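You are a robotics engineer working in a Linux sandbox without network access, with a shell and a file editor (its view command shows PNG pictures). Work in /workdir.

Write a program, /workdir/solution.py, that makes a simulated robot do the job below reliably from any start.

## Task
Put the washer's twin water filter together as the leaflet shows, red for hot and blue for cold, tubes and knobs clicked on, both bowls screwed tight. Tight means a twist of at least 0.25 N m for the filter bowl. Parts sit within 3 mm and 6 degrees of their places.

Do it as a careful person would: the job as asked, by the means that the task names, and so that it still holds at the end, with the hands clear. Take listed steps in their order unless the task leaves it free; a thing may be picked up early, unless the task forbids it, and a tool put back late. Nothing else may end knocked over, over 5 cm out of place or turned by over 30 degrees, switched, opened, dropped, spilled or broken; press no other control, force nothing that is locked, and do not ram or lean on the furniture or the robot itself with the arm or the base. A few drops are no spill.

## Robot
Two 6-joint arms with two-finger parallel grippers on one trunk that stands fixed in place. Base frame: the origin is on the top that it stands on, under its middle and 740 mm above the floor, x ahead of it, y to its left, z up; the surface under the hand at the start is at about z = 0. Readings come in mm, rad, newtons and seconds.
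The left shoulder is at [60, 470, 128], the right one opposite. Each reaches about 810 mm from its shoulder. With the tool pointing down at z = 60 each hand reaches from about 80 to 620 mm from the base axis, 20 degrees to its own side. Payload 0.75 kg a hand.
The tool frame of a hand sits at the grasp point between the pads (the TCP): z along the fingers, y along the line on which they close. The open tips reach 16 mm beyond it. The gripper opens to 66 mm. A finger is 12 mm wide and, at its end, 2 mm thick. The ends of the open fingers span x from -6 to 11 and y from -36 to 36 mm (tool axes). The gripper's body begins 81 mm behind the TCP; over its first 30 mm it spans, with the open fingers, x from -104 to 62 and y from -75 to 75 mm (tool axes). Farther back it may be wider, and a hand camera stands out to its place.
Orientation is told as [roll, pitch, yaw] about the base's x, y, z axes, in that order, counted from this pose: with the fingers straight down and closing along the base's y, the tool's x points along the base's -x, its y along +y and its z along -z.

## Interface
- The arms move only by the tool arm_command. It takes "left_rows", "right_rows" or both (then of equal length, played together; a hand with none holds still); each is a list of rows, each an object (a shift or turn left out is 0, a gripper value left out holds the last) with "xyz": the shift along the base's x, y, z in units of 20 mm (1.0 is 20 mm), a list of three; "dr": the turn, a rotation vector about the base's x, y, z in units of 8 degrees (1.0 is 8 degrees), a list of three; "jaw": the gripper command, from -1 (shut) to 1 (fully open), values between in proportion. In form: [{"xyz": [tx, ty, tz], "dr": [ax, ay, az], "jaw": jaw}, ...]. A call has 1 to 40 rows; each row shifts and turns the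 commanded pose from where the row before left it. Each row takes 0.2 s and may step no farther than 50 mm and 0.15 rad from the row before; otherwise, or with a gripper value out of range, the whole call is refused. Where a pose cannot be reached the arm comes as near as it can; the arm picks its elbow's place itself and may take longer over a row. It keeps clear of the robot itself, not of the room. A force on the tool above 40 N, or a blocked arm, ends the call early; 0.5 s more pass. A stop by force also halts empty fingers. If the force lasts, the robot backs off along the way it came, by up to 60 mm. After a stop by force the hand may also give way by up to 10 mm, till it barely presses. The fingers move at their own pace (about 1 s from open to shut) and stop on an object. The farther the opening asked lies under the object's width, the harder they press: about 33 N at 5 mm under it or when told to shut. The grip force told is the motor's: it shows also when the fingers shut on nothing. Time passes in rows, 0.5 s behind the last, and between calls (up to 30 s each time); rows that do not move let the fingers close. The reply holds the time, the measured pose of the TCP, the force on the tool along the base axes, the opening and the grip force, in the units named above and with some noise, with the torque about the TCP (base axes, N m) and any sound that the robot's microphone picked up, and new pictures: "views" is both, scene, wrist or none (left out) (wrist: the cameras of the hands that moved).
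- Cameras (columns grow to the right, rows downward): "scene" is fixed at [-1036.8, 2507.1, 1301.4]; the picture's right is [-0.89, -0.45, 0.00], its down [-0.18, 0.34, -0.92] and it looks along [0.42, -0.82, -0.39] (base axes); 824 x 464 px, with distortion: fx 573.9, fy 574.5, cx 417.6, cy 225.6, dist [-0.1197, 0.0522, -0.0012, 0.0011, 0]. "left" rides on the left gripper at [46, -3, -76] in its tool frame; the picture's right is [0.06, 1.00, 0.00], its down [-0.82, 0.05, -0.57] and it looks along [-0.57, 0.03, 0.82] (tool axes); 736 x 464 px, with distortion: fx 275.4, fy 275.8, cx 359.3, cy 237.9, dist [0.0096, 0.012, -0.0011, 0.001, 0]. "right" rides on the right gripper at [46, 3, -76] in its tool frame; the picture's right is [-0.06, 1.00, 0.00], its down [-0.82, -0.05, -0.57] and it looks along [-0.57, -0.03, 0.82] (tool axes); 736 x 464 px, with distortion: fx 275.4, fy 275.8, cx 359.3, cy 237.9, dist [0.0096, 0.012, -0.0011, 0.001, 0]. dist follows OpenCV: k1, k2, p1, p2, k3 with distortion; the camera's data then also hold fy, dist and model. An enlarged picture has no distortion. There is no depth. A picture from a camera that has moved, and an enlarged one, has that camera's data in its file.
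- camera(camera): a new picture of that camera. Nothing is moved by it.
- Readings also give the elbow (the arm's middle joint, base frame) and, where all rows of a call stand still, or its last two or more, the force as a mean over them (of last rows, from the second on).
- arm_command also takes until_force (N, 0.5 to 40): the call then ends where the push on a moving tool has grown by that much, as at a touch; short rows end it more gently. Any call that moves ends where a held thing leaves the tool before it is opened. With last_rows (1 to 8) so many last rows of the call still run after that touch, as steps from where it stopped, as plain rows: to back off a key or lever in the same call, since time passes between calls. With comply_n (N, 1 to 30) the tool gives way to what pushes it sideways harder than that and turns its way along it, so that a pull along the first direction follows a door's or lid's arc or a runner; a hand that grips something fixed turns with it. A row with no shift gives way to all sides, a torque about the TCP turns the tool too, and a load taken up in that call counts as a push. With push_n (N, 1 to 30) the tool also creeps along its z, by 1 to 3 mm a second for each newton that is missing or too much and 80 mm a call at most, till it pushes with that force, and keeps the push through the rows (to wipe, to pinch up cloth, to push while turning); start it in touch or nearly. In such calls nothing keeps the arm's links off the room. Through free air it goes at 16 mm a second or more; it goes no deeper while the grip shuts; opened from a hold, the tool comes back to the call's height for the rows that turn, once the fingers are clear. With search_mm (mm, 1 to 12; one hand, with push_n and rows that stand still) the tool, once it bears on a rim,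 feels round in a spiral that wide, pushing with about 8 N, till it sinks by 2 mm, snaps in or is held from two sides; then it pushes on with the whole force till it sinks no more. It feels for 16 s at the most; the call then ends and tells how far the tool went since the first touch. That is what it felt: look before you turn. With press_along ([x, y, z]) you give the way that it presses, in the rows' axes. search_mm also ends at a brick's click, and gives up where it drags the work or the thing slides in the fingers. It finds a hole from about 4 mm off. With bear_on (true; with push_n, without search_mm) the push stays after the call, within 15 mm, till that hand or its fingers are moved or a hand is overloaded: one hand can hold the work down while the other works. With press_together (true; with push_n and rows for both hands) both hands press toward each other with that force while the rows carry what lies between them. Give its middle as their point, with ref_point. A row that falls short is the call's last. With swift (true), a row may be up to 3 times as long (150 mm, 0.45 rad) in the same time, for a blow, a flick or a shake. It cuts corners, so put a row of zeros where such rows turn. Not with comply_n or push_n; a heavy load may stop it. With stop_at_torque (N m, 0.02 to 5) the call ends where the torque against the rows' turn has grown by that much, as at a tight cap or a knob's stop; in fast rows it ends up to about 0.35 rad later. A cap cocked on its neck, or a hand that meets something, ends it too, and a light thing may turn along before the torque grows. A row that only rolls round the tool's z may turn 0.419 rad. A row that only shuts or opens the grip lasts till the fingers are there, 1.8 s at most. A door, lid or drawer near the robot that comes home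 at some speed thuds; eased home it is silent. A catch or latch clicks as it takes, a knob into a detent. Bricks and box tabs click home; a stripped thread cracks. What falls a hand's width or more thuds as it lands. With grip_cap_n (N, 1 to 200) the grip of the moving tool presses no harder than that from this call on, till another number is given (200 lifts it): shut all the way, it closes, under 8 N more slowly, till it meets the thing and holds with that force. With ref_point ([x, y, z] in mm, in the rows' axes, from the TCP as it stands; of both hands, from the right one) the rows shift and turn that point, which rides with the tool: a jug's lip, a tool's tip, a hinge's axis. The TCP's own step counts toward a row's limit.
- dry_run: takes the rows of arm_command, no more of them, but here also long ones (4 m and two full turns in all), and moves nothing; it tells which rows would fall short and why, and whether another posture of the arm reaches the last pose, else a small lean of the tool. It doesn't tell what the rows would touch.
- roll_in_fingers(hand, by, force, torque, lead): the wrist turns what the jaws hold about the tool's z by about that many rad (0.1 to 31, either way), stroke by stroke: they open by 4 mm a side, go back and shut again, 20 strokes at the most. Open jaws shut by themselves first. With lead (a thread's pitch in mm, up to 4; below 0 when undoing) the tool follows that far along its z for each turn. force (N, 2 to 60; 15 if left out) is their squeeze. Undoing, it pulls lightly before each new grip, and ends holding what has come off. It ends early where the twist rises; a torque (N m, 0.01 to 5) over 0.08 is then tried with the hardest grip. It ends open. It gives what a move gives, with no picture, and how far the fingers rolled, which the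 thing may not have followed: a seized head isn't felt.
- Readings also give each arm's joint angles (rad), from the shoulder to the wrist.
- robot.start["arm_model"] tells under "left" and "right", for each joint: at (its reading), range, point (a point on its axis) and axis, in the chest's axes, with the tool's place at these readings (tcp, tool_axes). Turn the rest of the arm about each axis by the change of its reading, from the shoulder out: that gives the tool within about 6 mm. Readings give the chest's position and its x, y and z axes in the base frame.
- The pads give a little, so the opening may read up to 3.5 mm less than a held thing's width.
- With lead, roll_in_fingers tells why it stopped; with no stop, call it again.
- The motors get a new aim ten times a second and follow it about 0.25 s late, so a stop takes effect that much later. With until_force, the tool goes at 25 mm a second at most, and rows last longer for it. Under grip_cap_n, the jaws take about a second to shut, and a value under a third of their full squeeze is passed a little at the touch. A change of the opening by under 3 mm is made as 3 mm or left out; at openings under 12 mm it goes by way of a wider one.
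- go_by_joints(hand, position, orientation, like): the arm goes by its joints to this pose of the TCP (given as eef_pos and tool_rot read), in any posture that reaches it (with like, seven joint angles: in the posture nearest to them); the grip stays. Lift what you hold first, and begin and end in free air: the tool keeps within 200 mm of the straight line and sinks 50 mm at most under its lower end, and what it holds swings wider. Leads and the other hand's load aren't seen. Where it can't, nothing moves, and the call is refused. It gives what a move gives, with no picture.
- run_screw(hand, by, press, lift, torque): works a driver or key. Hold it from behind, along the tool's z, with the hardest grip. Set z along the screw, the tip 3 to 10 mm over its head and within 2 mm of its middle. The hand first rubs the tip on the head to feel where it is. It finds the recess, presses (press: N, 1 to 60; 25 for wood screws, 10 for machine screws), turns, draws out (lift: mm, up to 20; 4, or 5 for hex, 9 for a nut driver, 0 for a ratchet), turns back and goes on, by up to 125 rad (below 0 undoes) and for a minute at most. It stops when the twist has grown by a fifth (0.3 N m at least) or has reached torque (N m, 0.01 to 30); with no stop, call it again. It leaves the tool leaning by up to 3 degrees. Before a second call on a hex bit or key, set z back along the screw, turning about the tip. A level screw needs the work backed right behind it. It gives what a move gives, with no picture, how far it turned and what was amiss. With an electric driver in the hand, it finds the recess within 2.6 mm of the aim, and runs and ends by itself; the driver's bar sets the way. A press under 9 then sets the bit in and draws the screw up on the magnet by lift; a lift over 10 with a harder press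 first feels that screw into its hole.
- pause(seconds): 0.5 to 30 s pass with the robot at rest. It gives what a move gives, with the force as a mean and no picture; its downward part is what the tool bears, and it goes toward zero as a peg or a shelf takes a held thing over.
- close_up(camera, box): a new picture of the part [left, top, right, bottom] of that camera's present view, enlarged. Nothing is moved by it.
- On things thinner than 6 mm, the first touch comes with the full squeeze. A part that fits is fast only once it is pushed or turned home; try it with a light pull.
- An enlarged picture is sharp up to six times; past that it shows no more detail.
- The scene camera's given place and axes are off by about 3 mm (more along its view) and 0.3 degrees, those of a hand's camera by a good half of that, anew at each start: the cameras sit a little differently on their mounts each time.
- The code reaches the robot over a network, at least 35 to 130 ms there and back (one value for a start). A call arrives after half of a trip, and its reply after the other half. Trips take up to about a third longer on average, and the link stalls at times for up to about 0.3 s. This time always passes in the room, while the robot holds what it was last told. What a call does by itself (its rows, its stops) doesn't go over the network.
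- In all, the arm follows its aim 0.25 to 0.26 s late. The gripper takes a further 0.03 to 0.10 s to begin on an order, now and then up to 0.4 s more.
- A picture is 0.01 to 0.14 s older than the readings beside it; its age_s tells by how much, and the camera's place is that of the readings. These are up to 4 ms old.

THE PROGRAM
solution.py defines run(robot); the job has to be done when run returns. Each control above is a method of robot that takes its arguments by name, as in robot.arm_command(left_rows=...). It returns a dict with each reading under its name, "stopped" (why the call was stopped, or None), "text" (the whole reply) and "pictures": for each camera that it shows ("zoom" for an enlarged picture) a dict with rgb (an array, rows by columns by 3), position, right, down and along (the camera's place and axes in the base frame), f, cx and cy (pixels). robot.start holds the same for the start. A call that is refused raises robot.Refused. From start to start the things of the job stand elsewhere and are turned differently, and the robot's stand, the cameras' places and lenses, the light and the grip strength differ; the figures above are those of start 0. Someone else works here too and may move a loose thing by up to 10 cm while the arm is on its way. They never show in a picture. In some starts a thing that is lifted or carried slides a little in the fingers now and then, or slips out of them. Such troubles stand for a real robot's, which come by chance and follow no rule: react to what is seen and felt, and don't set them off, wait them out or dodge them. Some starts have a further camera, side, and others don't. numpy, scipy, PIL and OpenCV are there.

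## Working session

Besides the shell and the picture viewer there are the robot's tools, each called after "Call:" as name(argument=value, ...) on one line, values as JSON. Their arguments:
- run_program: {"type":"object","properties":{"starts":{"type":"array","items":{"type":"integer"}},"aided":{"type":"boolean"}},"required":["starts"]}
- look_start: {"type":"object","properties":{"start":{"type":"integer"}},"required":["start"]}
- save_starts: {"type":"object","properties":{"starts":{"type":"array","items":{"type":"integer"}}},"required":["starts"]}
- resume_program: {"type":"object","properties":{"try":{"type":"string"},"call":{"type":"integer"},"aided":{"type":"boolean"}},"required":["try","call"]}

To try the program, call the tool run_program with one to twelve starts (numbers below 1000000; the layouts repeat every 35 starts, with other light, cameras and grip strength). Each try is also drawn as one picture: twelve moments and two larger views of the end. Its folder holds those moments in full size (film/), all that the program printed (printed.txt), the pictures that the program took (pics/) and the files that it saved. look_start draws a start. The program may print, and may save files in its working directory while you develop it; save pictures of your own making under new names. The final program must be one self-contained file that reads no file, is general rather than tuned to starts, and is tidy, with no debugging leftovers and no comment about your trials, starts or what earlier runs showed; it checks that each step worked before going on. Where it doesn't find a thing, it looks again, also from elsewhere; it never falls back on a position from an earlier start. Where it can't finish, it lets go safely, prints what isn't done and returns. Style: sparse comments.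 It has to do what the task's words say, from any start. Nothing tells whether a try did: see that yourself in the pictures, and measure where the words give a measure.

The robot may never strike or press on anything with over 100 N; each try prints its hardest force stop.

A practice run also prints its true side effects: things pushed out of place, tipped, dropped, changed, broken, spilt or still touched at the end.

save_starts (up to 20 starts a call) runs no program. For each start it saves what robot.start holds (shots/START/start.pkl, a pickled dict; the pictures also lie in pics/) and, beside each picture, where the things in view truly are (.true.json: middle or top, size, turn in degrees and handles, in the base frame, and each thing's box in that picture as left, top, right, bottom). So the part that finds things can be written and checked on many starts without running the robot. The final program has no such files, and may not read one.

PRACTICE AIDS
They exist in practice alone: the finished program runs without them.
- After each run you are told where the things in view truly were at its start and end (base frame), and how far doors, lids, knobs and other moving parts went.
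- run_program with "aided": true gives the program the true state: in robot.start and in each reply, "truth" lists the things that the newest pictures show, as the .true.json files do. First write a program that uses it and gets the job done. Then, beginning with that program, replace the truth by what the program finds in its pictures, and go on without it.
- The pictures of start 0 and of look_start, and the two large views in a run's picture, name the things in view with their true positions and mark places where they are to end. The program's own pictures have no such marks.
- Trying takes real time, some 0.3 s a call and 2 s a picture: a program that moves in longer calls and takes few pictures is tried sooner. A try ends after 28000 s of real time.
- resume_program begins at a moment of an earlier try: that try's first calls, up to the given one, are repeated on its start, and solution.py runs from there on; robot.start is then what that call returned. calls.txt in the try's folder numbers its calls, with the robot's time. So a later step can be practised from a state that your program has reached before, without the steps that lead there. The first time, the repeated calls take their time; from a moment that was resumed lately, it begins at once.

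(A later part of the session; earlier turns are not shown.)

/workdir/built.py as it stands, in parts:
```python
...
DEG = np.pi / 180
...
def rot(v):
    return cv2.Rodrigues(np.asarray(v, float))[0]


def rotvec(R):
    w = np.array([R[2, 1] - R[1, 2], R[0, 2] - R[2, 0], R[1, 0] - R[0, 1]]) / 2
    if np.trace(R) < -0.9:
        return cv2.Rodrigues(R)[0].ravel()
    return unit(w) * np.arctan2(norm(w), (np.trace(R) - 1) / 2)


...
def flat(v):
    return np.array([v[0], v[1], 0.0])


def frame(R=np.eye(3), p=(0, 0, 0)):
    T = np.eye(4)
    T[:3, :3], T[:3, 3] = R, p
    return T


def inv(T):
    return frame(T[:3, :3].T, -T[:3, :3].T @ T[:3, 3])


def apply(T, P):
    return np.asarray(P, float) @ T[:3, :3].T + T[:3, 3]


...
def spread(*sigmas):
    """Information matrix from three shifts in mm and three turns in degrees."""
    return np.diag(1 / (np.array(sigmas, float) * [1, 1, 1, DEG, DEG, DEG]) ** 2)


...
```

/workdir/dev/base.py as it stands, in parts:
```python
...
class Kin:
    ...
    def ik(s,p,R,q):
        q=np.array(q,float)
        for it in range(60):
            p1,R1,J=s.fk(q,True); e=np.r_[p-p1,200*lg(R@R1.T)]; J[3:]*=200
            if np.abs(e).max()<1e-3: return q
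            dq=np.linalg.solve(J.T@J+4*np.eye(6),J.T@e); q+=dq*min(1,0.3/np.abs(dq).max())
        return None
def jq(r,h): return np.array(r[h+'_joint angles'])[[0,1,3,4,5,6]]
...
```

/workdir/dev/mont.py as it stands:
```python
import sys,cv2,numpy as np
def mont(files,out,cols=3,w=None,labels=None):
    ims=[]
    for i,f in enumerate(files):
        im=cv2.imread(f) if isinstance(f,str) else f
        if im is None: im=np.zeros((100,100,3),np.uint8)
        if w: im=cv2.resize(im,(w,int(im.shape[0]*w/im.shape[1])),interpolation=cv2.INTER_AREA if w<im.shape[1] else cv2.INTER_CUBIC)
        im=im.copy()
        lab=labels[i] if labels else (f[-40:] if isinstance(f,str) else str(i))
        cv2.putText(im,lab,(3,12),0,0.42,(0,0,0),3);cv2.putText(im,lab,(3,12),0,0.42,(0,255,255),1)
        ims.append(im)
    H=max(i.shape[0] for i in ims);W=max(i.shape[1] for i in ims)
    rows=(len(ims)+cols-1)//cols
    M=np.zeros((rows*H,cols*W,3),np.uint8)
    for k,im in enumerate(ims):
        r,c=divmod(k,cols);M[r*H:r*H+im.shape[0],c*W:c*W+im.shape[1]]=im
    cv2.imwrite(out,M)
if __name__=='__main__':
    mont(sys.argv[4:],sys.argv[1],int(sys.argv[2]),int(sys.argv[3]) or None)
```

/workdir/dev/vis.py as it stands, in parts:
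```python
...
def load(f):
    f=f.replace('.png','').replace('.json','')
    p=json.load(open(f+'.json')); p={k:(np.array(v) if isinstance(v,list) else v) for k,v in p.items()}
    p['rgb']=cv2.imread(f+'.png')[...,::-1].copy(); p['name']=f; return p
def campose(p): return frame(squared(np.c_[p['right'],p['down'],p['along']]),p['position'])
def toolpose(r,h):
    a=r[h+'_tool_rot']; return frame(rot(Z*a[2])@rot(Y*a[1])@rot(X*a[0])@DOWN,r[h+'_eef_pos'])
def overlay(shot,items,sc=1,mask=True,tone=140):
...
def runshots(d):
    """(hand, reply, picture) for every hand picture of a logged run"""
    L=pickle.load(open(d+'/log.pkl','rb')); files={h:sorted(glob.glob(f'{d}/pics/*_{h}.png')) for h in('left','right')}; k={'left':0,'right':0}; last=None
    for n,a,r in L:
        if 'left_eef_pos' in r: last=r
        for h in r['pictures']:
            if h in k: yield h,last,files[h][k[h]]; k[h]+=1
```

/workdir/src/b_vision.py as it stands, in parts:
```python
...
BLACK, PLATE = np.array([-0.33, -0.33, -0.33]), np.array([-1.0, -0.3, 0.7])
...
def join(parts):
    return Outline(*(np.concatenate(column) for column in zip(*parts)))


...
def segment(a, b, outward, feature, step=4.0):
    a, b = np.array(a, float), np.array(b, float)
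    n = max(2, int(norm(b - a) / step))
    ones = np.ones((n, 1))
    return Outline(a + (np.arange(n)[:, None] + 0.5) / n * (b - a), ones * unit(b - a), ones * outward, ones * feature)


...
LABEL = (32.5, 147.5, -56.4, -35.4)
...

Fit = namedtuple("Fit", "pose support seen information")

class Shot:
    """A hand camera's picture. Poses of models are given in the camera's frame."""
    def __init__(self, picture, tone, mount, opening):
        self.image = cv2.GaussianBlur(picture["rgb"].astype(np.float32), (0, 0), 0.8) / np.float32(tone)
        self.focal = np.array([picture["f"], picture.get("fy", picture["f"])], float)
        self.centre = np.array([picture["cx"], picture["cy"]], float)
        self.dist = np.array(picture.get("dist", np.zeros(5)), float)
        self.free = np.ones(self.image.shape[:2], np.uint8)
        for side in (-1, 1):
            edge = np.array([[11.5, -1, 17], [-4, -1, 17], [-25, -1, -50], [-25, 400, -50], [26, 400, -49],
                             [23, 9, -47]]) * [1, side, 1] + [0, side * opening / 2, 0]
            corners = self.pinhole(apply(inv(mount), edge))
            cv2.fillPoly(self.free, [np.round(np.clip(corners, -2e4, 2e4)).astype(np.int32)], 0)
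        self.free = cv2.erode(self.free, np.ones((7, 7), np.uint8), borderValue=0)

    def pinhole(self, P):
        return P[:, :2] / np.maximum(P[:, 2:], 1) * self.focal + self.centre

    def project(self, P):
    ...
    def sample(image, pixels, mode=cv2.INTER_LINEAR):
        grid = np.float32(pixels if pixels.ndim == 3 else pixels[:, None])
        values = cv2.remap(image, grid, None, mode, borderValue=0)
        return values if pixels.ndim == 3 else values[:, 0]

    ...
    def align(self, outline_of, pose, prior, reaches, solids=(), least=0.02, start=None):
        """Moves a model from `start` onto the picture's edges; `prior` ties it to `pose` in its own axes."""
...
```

View /workdir/dev/m.png

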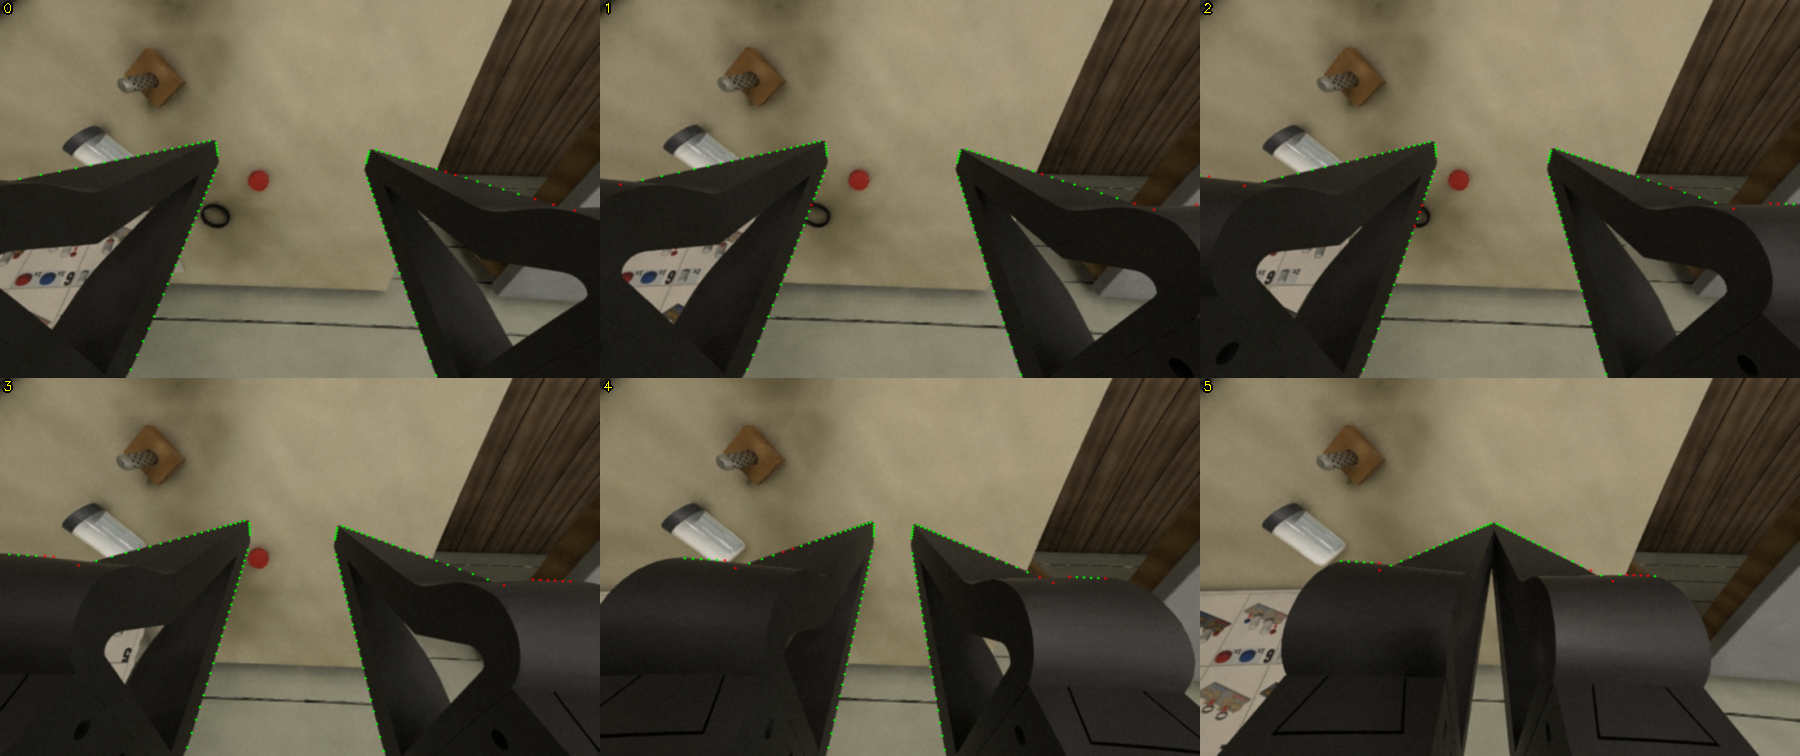

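```bash
cd /workdir; python3 - <<'E'
s=open('src/b_vision.py').read()
old=s[s.index("        for side in (-1, 1):\n            edge"):s.index("    def pinhole")]
new='''        for side in (-1, 1):
            corners = self.pinhole(apply(inv(mount), finger(FINGER_SHADOW, side, opening)))
            cv2.fillPoly(self.free, [np.round(corners).astype(np.int32)], 0)
        self.free = cv2.erode(self.free, np.ones((7, 7), np.uint8), borderValue=0)

'''
s=s.replace(old,new)
s=s.replace('''Fit = namedtuple(''','''def finger(points, side, opening):
    return (np.array(points, float) + [0, opening / 2, 0]) * [1, side, 1]


FINGER_SHADOW = [(9.3, -0.5, 16.8), (-1.4, -0.3, 16.8), (-36, 9.4, -78), (-36, 300, -78), (25.9, 300, -43),
                 (25.9, 17, -43)]
FINGER_EDGES = [((9.93, 1.2, 12.87), (18.24, 20.97, -30.34), X + Z), ((7.4, -0.1, 16.63), (1.5, -0.15, 16.63), -Y),
                ((-3.08, 0.36, 12.09), (-26.3, 6.87, -51.44), -Y)]


def finger_outline(opening):
    return join([segment(*finger((a, b), side, opening), outward * [1, side, 1], BLACK, 1.5)
                 for a, b, outward in FINGER_EDGES for side in (-1, 1)])


Fit = namedtuple(''')
open('src/b_vision.py','w').write(s)
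E
cat > src/c_find.py <<'E'

def ramp(value, low, high):
    return np.clip((value - low) / (high - low), 0, 1)


def materials(shot):
    """How much each pixel looks like each material, from 0 to 1."""
    r, g, b = cv2.split(cv2.GaussianBlur(shot.image, (0, 0), 0.6) + 0.04)
    light, cool = (r + g + b) / 3, b / r
    red, blue = ramp(r / g, 1.8, 2.3) * ramp(b / g, 0.7, 0.9), ramp(cool, 1.8, 2.3)
    maps = {"red": red, "blue": blue,
            "brass": ramp(b / g, 0.8, 0.65) * ramp(r / g, 2.0, 1.7),
            "grey": ramp(cool, 1.1, 1.2) * (1 - blue),
            "table": ramp(np.abs(np.log(cool)), 0.16, 0.1) * ramp(light, 0.3, 0.42)}
    return {name: np.float32(value * shot.free) for name, value in maps.items()}


def search_manifold(shot, camera):
    """The manifold's rough place in the base frame, from a top view of the picture."""
    cell, corner, half = 5.0, np.array([-250.0, -600.0]), 38
    xy = np.stack(np.meshgrid(np.arange(190), np.arange(240)), -1) * cell + corner
    points = apply(inv(camera), np.c_[xy.reshape(-1, 2), np.full(xy.size // 2, 10.0)])
    seen = materials(shot)
    layers = cv2.GaussianBlur(cv2.merge([seen["red"], seen["blue"], seen["grey"] + seen["brass"] - seen["table"]]),
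                              (0, 0), 1.5)
    top = shot.sample(layers, shot.project(points).reshape(xy.shape))
    top *= (points[:, 2] > 20).reshape(xy.shape[:2] + (1,))
    dx, dy = np.meshgrid(*[np.arange(-half, half + 1) * cell] * 2)
    best = (-np.inf, None)
    for yaw in np.arange(0, 360, 4) * DEG:
        u, v = dx * np.cos(yaw) + dy * np.sin(yaw), dy * np.cos(yaw) - dx * np.sin(yaw)
        label = (abs(u) > LABEL[0]) & (abs(u) < LABEL[1]) & (v > LABEL[2]) & (v < LABEL[3])
        plate, rim = (abs(u) < 160) & (abs(v) < 60), (abs(u) < 175) & (abs(v) < 75)
        template = np.dstack([6 * (label & (u < 0)), 6 * (label & (u > 0)), (plate & ~label) - 0.7 * (rim & ~plate)])
        _, score, _, at = cv2.minMaxLoc(cv2.matchTemplate(top, np.float32(template), cv2.TM_CCORR))
        if score > best[0]:
            best = score, frame(rot(Z * yaw), np.r_[corner + (np.array(at) + half) * cell, 0])
    return best

E
cat > dev/t2.py <<'E'
from vis import *
import time
res={}; out=[]
for d in sorted(glob.glob('runs/007_*')):
    S=list(runshots(d))
    for h in('left','right'):
        ss=[s for s in S if s[0]==h]; p=load(ss[1][2]); r=ss[1][1]; tone=np.median(p['rgb'][:170].reshape(-1,3),0)
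        p=load(ss[0][2]); r=ss[0][1]; m0=inv(toolpose(r,h))@campose(p); s=Shot(p,tone,m0,r[h+'_grip_width']); s.free[:]=1
        f=s.align(lambda e:finger_outline(r[h+'_grip_width']),inv(m0),spread(2,2,2,.2,.2,.2),(20,12,6,3,2),least=.03); m=inv(f.pose); print(d,h,'mount',m[:3,3]-m0[:3,3],f.support)
        R=[]
        for _,r,fn in ss[7:]:
            p=load(fn); s=Shot(p,tone,m,r[h+'_grip_width']); cam=campose(p); t0=time.time()
            sc,M=search_manifold(s,cam); t1=time.time()
            f=s.align(manifold_outline,inv(cam)@M,spread(20,20,20,4,4,4),(12,9,6,4,3,2,2),least=.012)
            R.append((r,cam,f,fn)); print(int(sc),'%.2f'%f.support,f.seen,end=' | ')
            if f.support<.62 and len(out)<12: out.append(overlay(s,[(manifold_outline,f.pose,(),.012)]))
        print(t1-t0,time.time()-t1); res[d,h]=(m,R)
pickle.dump({k:(m,[(r,c,tuple(f),fn) for r,c,f,fn in R]) for k,(m,R) in res.items()},open('dev/cal.pkl','wb'))
mont(out,'dev/m.png',3,620)
E
time python3 dev/t2.py
```

```text
runs/007_start1 left mount [ 2.29  1.04 -1.02] 0.9445076254662126
1202 0.90 385 | 1469 0.92 471 | 1093 0.89 368 | 1368 0.95 477 | 1363 0.91 437 | 1294 0.82 378 | 1181 0.89 372 | 1548 0.85 528 | 1502 0.90 529 | 1548 0.92 501 | 1519 0.88 484 | 1729 0.81 546 | 1381 0.79 451 | 1666 0.91 525 | 1657 0.93 564 | 1103 0.90 374 | 1280 0.82 374 | 1516 0.87 500 | 0.41371655464172363 0.06737208366394043
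runs/007_start1 right mount [0.06 2.57 3.12] 0.9679637349210679
1323 0.76 447 | 1306 0.83 454 | 1373 0.92 454 | 1151 0.78 370 | 1404 0.89 400 | 1871 0.93 603 | 1439 0.87 420 | 1256 0.69 383 | 1112 0.79 327 | 1193 0.71 396 | 1740 0.90 528 | 1586 0.79 594 | 1816 0.90 608 | 1287 0.81 413 | 1776 0.94 516 | 1449 0.73 446 | 1921 0.94 615 | 1377 0.89 471 | 0.3950481414794922 0.06252670288085938
runs/007_start14 left mount [0.12 0.64 2.93] 0.9653724617790431
1842 0.85 603 | 1454 0.87 525 | 1799 0.92 563 | 1652 0.91 539 | 1885 0.93 633 | 1979 0.92 632 | 1721 0.83 587 | 1422 0.78 439 | 1682 0.84 535 | 1022 0.83 275 | 1209 0.84 406 | 1619 0.90 544 | 2017 0.92 639 | 1896 0.83 569 | 1430 0.76 492 | 1253 0.70 400 | 947 0.93 347 | 1234 0.79 411 | 0.395277738571167 0.0694437026977539
runs/007_start14 right mount [ 1.9   0.55 -1.32] 0.9992922166828067
1581 0.88 615 | 1049 0.84 391 | 1414 0.94 495 | 960 0.93 384 | 1305 0.88 411 | 1433 0.88 481 | 1850 0.94 562 | 1571 0.91 476 | 1299 0.90 404 | 1780 0.95 591 | 1301 0.93 502 | 708 0.96 309 | 1596 0.87 512 | 1305 0.88 524 | 1738 0.94 619 | 892 0.94 337 | 1186 0.94 411 | 1414 0.87 556 | 0.42942214012145996 0.06935477256774902
runs/007_start20 left mount [ 0.14  0.46 -0.51] 0.9979217455722391
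1334 0.86 386 | 1519 0.82 487 | 1693 0.87 552 | 1534 0.86 511 | 1367 0.89 411 | 1850 0.79 600 | 1387 0.91 417 | 1518 0.86 432 | 1441 0.85 443 | 1466 0.88 470 | 1695 0.83 509 | 1455 0.85 500 | 1325 0.81 410 | 1712 0.90 566 | 1562 0.84 521 | 1730 0.84 552 | 1378 0.82 431 | 1633 0.79 462 | 0.4347352981567383 0.07018208503723145
runs/007_start20 right mount [-2.18 -1.37  3.01] 1.0
1694 0.81 536 | 1470 0.81 416 | 1668 0.83 545 | 1897 0.87 547 | 1300 0.85 394 | 1402 0.84 419 | 1768 0.80 524 | 2011 0.87 615 | 1729 0.83 544 | 1191 0.79 360 | 1838 0.82 598 | 1217 0.83 353 | 1311 0.85 381 | 1243 0.90 391 | 1021 0.84 288 | 1401 0.89 370 | 1460 0.88 385 | 1432 0.80 469 | 0.41288328170776367 0.06409597396850586
runs/007_start3 left mount [-1.41 -0.03 -1.69] 0.9309691734146327
1871 0.88 576 | 1632 0.84 472 | 1402 0.79 419 | 1774 0.86 574 | 1965 0.87 637 | 1602 0.83 514 | 1907 0.87 597 | 1455 0.83 435 | 1860 0.81 613 | 1570 0.87 459 | 1287 0.83 360 | 1487 0.86 466 | 1786 0.83 532 | 1627 0.90 505 | 1881 0.84 620 | 1463 0.83 433 | 977 0.86 287 | 1334 0.87 438 | 0.41016411781311035 0.06638717651367188
runs/007_start3 right mount [-0.49  1.01 -0.95] 0.9731071589048952
1790 0.88 584 | 1437 0.80 464 | 1762 0.84 539 | 1634 0.86 476 | 1343 0.82 422 | 1096 0.90 368 | 1016 0.82 316 | 1294 0.79 392 | 1562 0.86 506 | 1392 0.89 457 | 1483 0.85 402 | 1507 0.81 463 | 1262 0.86 389 | 1819 0.78 636 | 1179 0.77 391 | 1566 0.90 542 | 1621 0.84 517 | 1359 0.90 482 | 0.4144015312194824 0.06653642654418945Traceback (most recent call last):
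  File "/workdir/dev/t2.py", line 19, in <module>
    mont(out,'dev/m.png',3,620)
    ~~~~^^^^^^^^^^^^^^^^^^^^^^^
  File "/workdir/dev/mont.py", line 12, in mont
    H=max(i.shape[0] for i in ims);W=max(i.shape[1] for i in ims)
ValueError: max() iterable argument is empty

real	1m11.717s
user	1m10.586s
sys	0m1.133s
```

View /workdir/dev/m.png

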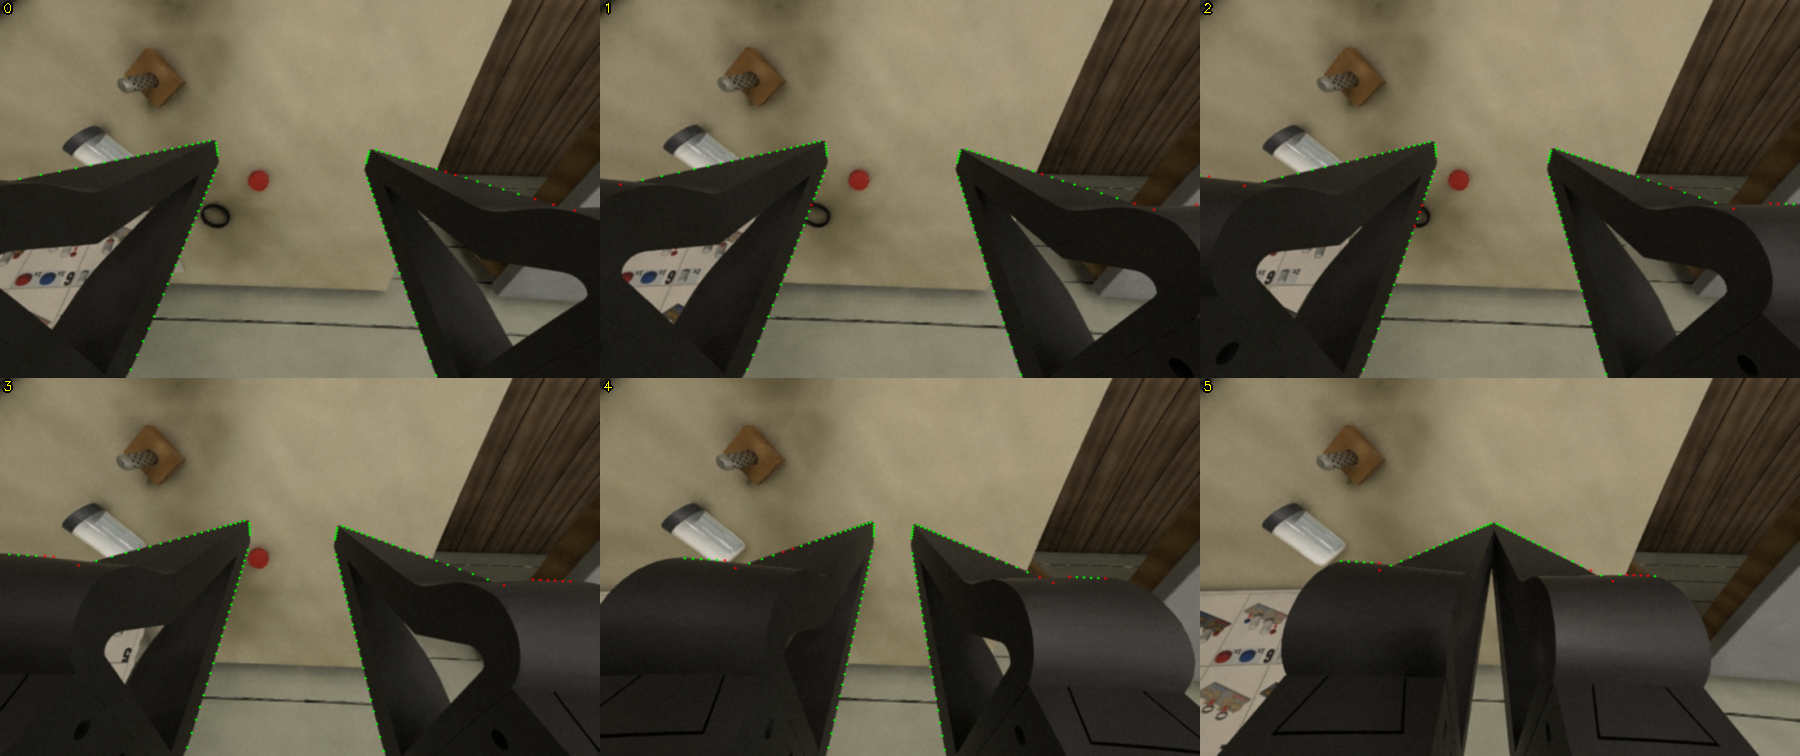

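```bash
cd /workdir; cat > dev/t3.py <<'E'
from vis import *
from base import Kin,jq
C=pickle.load(open('dev/cal.pkl','rb'))
for (d,h),(m,R) in list(C.items())[2:5]:
    L=pickle.load(open(d+'/log.pkl','rb')); t=[t for t in L[0][2]['truth'] if 'manifold' in t['name']][0]
    M=frame(rot(Z*t['yaw']*DEG),flat(t['centre'])); K=Kin(L[0][2],h); print(d,h)
    for r,cam,f,fn in R[:13]:
        T=M@inv(f[0])@inv(m); Tr=toolpose(r,h); q=jq(r,h); q0=K.ik(Tr[:3,3],Tr[:3,:3],q); q1=K.ik(T[:3,3],T[:3,:3],q)
        print(q,(T[:3,3]-Tr[:3,3]).round(1),(rotvec(T[:3,:3]@Tr[:3,:3].T)/DEG).round(1),((q1-q0)*1000).round(0))
E
python3 dev/t3.py
```

```text
runs/007_start14 left
[ 1.33  0.21  1.2   0.02  1.76 -1.21] [4.6 6.  2.9] [ 2.4  0.8 -2.2] [-15.  18. -34.   1.  61. -52.]
[ 0.94  0.2   1.33  0.35  1.69 -1.37] [3.2 5.2 4.2] [ 1.1  0.8 -2.8] [-11.  21. -42.  -3.  63. -42.]
[1.35 0.21 1.34 0.01 1.6  0.18] [6.8 7.6 2. ] [ 2.   1.3 -2.2] [-26.   8. -17.  13.  49. -63.]
[1.29 0.3  1.46 0.02 1.19 2.03] [5.9 8.3 0.4] [ 1.8  0.9 -2.2] [-24.   2.  -8.  18.  43. -66.]
[ 1.32  0.39  1.15 -0.01  1.6   1.75] [6.  8.  1.8] [ 1.8  1.1 -2.1] [-21.   3. -11.   9.  43. -57.]
[ 1.24 -0.04  1.53 -0.07  1.69 -0.27] [4.6 6.2 2.6] [ 2.1  1.2 -1.9] [-22.  13. -22.   5.  48. -57.]
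[ 1.21  0.37  1.07  0.02  1.73 -0.92] [3.2 5.7 3.3] [ 2.1  0.9 -2.3] [-11.  19. -39.  -1.  61. -50.]
[ 1.1   0.42  1.15  0.18  1.65 -0.15] [4.3 5.  3.3] [ 1.7  1.3 -2.7] [-13.  27. -51.   1.  71. -48.]
[ 1.19  0.2   1.23  0.02  1.75 -1.  ] [4.  4.2 2. ] [ 2.3  1.2 -2.4] [-14.  28. -44.   2.  64. -55.]
[ 1.06  0.23  1.6   0.48  1.15 -0.84] [2.9 5.9 2.8] [ 1.1  0.5 -2.7] [-16.  10. -27.  -2.  63. -40.]
[ 1.12  0.22  1.37 -0.    1.61 -2.59] [2.  5.4 2.8] [ 2.2  1.  -2. ] [ -8.  15. -28.  -4.  55. -44.]
[ 1.44  0.11  1.56 -0.29  1.55 -1.46] [6.2 7.4 2. ] [ 2.7  1.1 -1.4] [-23.   5. -13.   8.  41. -62.]
[1.28 0.02 1.44 0.01 1.71 0.27] [6.  7.6 1.6] [ 1.8  1.3 -2.2] [-28.   7. -13.   9.  43. -65.]
runs/007_start14 right
[ 1.21  0.4   1.01  0.02  1.75 -1.  ] [  3.6 -10.9   3.6] [-0.6  3.6 -1.1] [-40.  -7.   2.  55.  40.  -9.]
[ 1.25  0.78  0.46  0.14  1.91 -1.44] [  4.  -12.5   4.4] [-0.5  2.9 -0.6] [-32. -50.  84.  47.  -7.  -9.]
[ 1.32  0.71  0.57  0.02  1.89 -0.05] [  7.1 -10.4   4.4] [-1.2  3.6 -0.7] [-40.   1. -15.  59.  50.  -7.]
[ 1.22  0.43  1.08  0.13  1.41 -0.81] [  4.  -10.5   3.1] [-0.5  3.7 -1.1] [-37. -11.   9.  60.  36. -10.]
[ 1.3   0.6   0.77  0.02  1.8  -1.56] [  2.7 -10.9   4.5] [-1.   2.7 -1. ] [-27. -18.  17.  42.  31.  -0.]
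[ 1.34  0.59  0.98 -0.02  1.48  0.44] [  6.  -10.3   3.6] [-1.2  3.8 -1.5] [-38.  -6.  -4.  59.  46. -11.]
[ 1.37  0.72  0.63 -0.01  1.79  1.22] [  7.  -10.2   4.5] [-1.2  3.5 -0.9] [-37.  -7.  -2.  56.  42.  -9.]
[ 1.35  0.35  1.   -0.1   1.67  1.37] [ 7.7 -9.7  2.7] [-1.2  3.9 -1.2] [-48.   5. -22.  64.  53. -16.]
[ 1.41  0.67  0.54 -0.02  1.95  2.71] [  6.  -11.7   4.4] [-1.2  2.7 -0.7] [-32. -27.  35.  45.  22.  -5.]
[ 1.48  0.48  0.95 -0.2   1.7   0.74] [  5.7 -11.5   2.3] [-1.3  3.2 -1.5] [-36. -17.  14.  52.  31.  -7.]
[1.27 0.77 0.62 0.   1.76 0.48] [  5.9 -10.2   4.5] [-1.1  3.5 -1.2] [-35.   1. -16.  54.  52.  -2.]
[ 1.21  0.45  1.33  0.27  0.99 -0.11] [ 5.9 -9.4  4. ] [-0.7  4.  -1.6] [-37.  -7.  -1.  62.  50.  -9.]
[1.4  0.75 0.67 0.01 1.72 0.4 ] [  6.8 -10.2   5.2] [-1.3  3.4 -1.2] [-36. -11.   4.  55.  41.  -5.]
runs/007_start20 left
[ 1.33  0.58  0.62  0.02  1.96 -0.75] [6.7 9.2 3.6] [ 0.4  3.8 -1.9] [-43.  -8.   4.  66.  30. -51.]
[ 1.35  0.62  0.77 -0.07  1.91  0.95] [2.9 7.8 3. ] [ 0.4  4.2 -2.3] [-33. -12.  12.  59.  21. -65.]
[ 1.37  0.35  1.17 -0.02  1.64  1.79] [3.6 6.8 3.4] [ 1.3  4.4 -2. ] [-41.   9. -23.  68.  54. -71.]
[1.28 0.05 1.78 0.12 1.01 0.04] [2.6 6.1 2.5] [ 0.2  3.3 -0.3] [-41.  -4.  -3.  73.  37. -62.]
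[ 1.25  0.42  1.23  0.02  1.51 -0.91] [0.3 6.8 3.3] [-0.3  4.  -0.7] [-34. -10.   8.  67.  24. -51.]
[ 1.38  0.86  0.49 -0.17  1.88 -2.37] [2.8 8.1 1. ] [ 1.1  4.2 -1.6] [-31. -12.  16.  64.  23. -49.]
[ 1.24  0.55  0.99  0.01  1.65 -1.02] [1.2 5.5 3.5] [ 0.   4.  -2.3] [-31.   2. -12.  61.  37. -67.]
[ 1.08  0.25  1.58  0.23  1.12 -0.09] [2.5 3.7 4.1] [-0.5  3.1 -1. ] [-35.   6. -17.  62.  45. -59.]
[ 1.16  0.3   1.17  0.02  1.7  -1.2 ] [-0.2  5.6  2.2] [-0.6  3.7 -1.6] [-33.  -6.   4.  63.  21. -53.]
[ 1.37  0.43  1.14 -0.13  1.6   0.82] [2.6 8.7 1. ] [ 0.7  4.  -1.8] [-36. -13.  14.  63.  19. -71.]
[1.3  0.62 0.66 0.01 1.87 0.01] [4.  6.6 1.7] [ 0.7  3.9 -1.8] [-35.  11. -23.  64.  45. -45.]
[ 1.11  0.22  1.47  0.13  1.41 -2.25] [-0.4  4.   4.9] [-0.5  3.6 -1.1] [-32.   2. -14.  60.  41. -51.]
[ 1.2   0.49  1.01  0.02  1.67 -1.64] [-0.8  7.7  2.6] [-0.5  3.7 -2.1] [-30. -16.  20.  61.  16. -62.]
```

```bash
cd /workdir; ls; wc -l src/*.py dev/*.py; cat src/a_head.py
```

```text
built.py
dev
pics
runs
shots
solution.py
src
start0
truth_tab.py
   86 src/a_head.py
  240 src/b_vision.py
   39 src/c_find.py
   13 dev/an1.py
   87 dev/base.py
   28 dev/e1.py
   19 dev/e2.py
   25 dev/e3.py
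   45 dev/fing.py
   75 dev/geo.py
   37 dev/geo1.py
   27 dev/geo2.py
   19 dev/mont.py
   15 dev/pic.py
    7 dev/t1.py
   19 dev/t2.py
    9 dev/t3.py
   31 dev/vis.py
  821 total
"""Assembles the twin water filter: seals, tubes, cartridges, bowls, knobs.

The arms' own readings are off by degrees, so everything is measured with the hand cameras:
the manifold serves as a calibration target, and each part is fitted with a model of its outline.
"""
import itertools
from collections import namedtuple

import cv2
import numpy as np

X, Y, Z = np.eye(3)
DOWN = np.diag([-1.0, 1.0, -1.0])
DEG = np.pi / 180


def norm(v):
    return float(np.linalg.norm(v))


def unit(v):
    v = np.asarray(v, float)
    return v / (np.linalg.norm(v, axis=-1, keepdims=True) + 1e-12)


def rot(v):
    return cv2.Rodrigues(np.asarray(v, float))[0]


def rotvec(R):
    w = np.array([R[2, 1] - R[1, 2], R[0, 2] - R[2, 0], R[1, 0] - R[0, 1]]) / 2
    if np.trace(R) < -0.9:
        return cv2.Rodrigues(R)[0].ravel()
    return unit(w) * np.arctan2(norm(w), (np.trace(R) - 1) / 2)


def angle(a, b):
    return float(np.arccos(np.clip(unit(a) @ unit(b), -1, 1)))


def turn_onto(a, b):
    w = np.cross(a, b)
    if norm(w) < 1e-9:
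        w = np.cross(a, X if abs(a[0]) < 0.9 else Y)
    return rot(unit(w) * angle(a, b))


def flat(v):
    return np.array([v[0], v[1], 0.0])


def frame(R=np.eye(3), p=(0, 0, 0)):
    T = np.eye(4)
    T[:3, :3], T[:3, 3] = R, p
    return T


def inv(T):
    return frame(T[:3, :3].T, -T[:3, :3].T @ T[:3, 3])


def apply(T, P):
    return np.asarray(P, float) @ T[:3, :3].T + T[:3, 3]


def shifted(T, d):
    return frame(T[:3, :3], T[:3, 3] + d)


def nudge(d):
    return frame(rot(d[3:]), d[:3])


def offset(T):
    return np.r_[T[:3, 3], rotvec(T[:3, :3])]


def squared(R):
    u, _, vt = np.linalg.svd(R)
    return u @ vt


def spread(*sigmas):
    """Information matrix from three shifts in mm and three turns in degrees."""
    return np.diag(1 / (np.array(sigmas, float) * [1, 1, 1, DEG, DEG, DEG]) ** 2)
```

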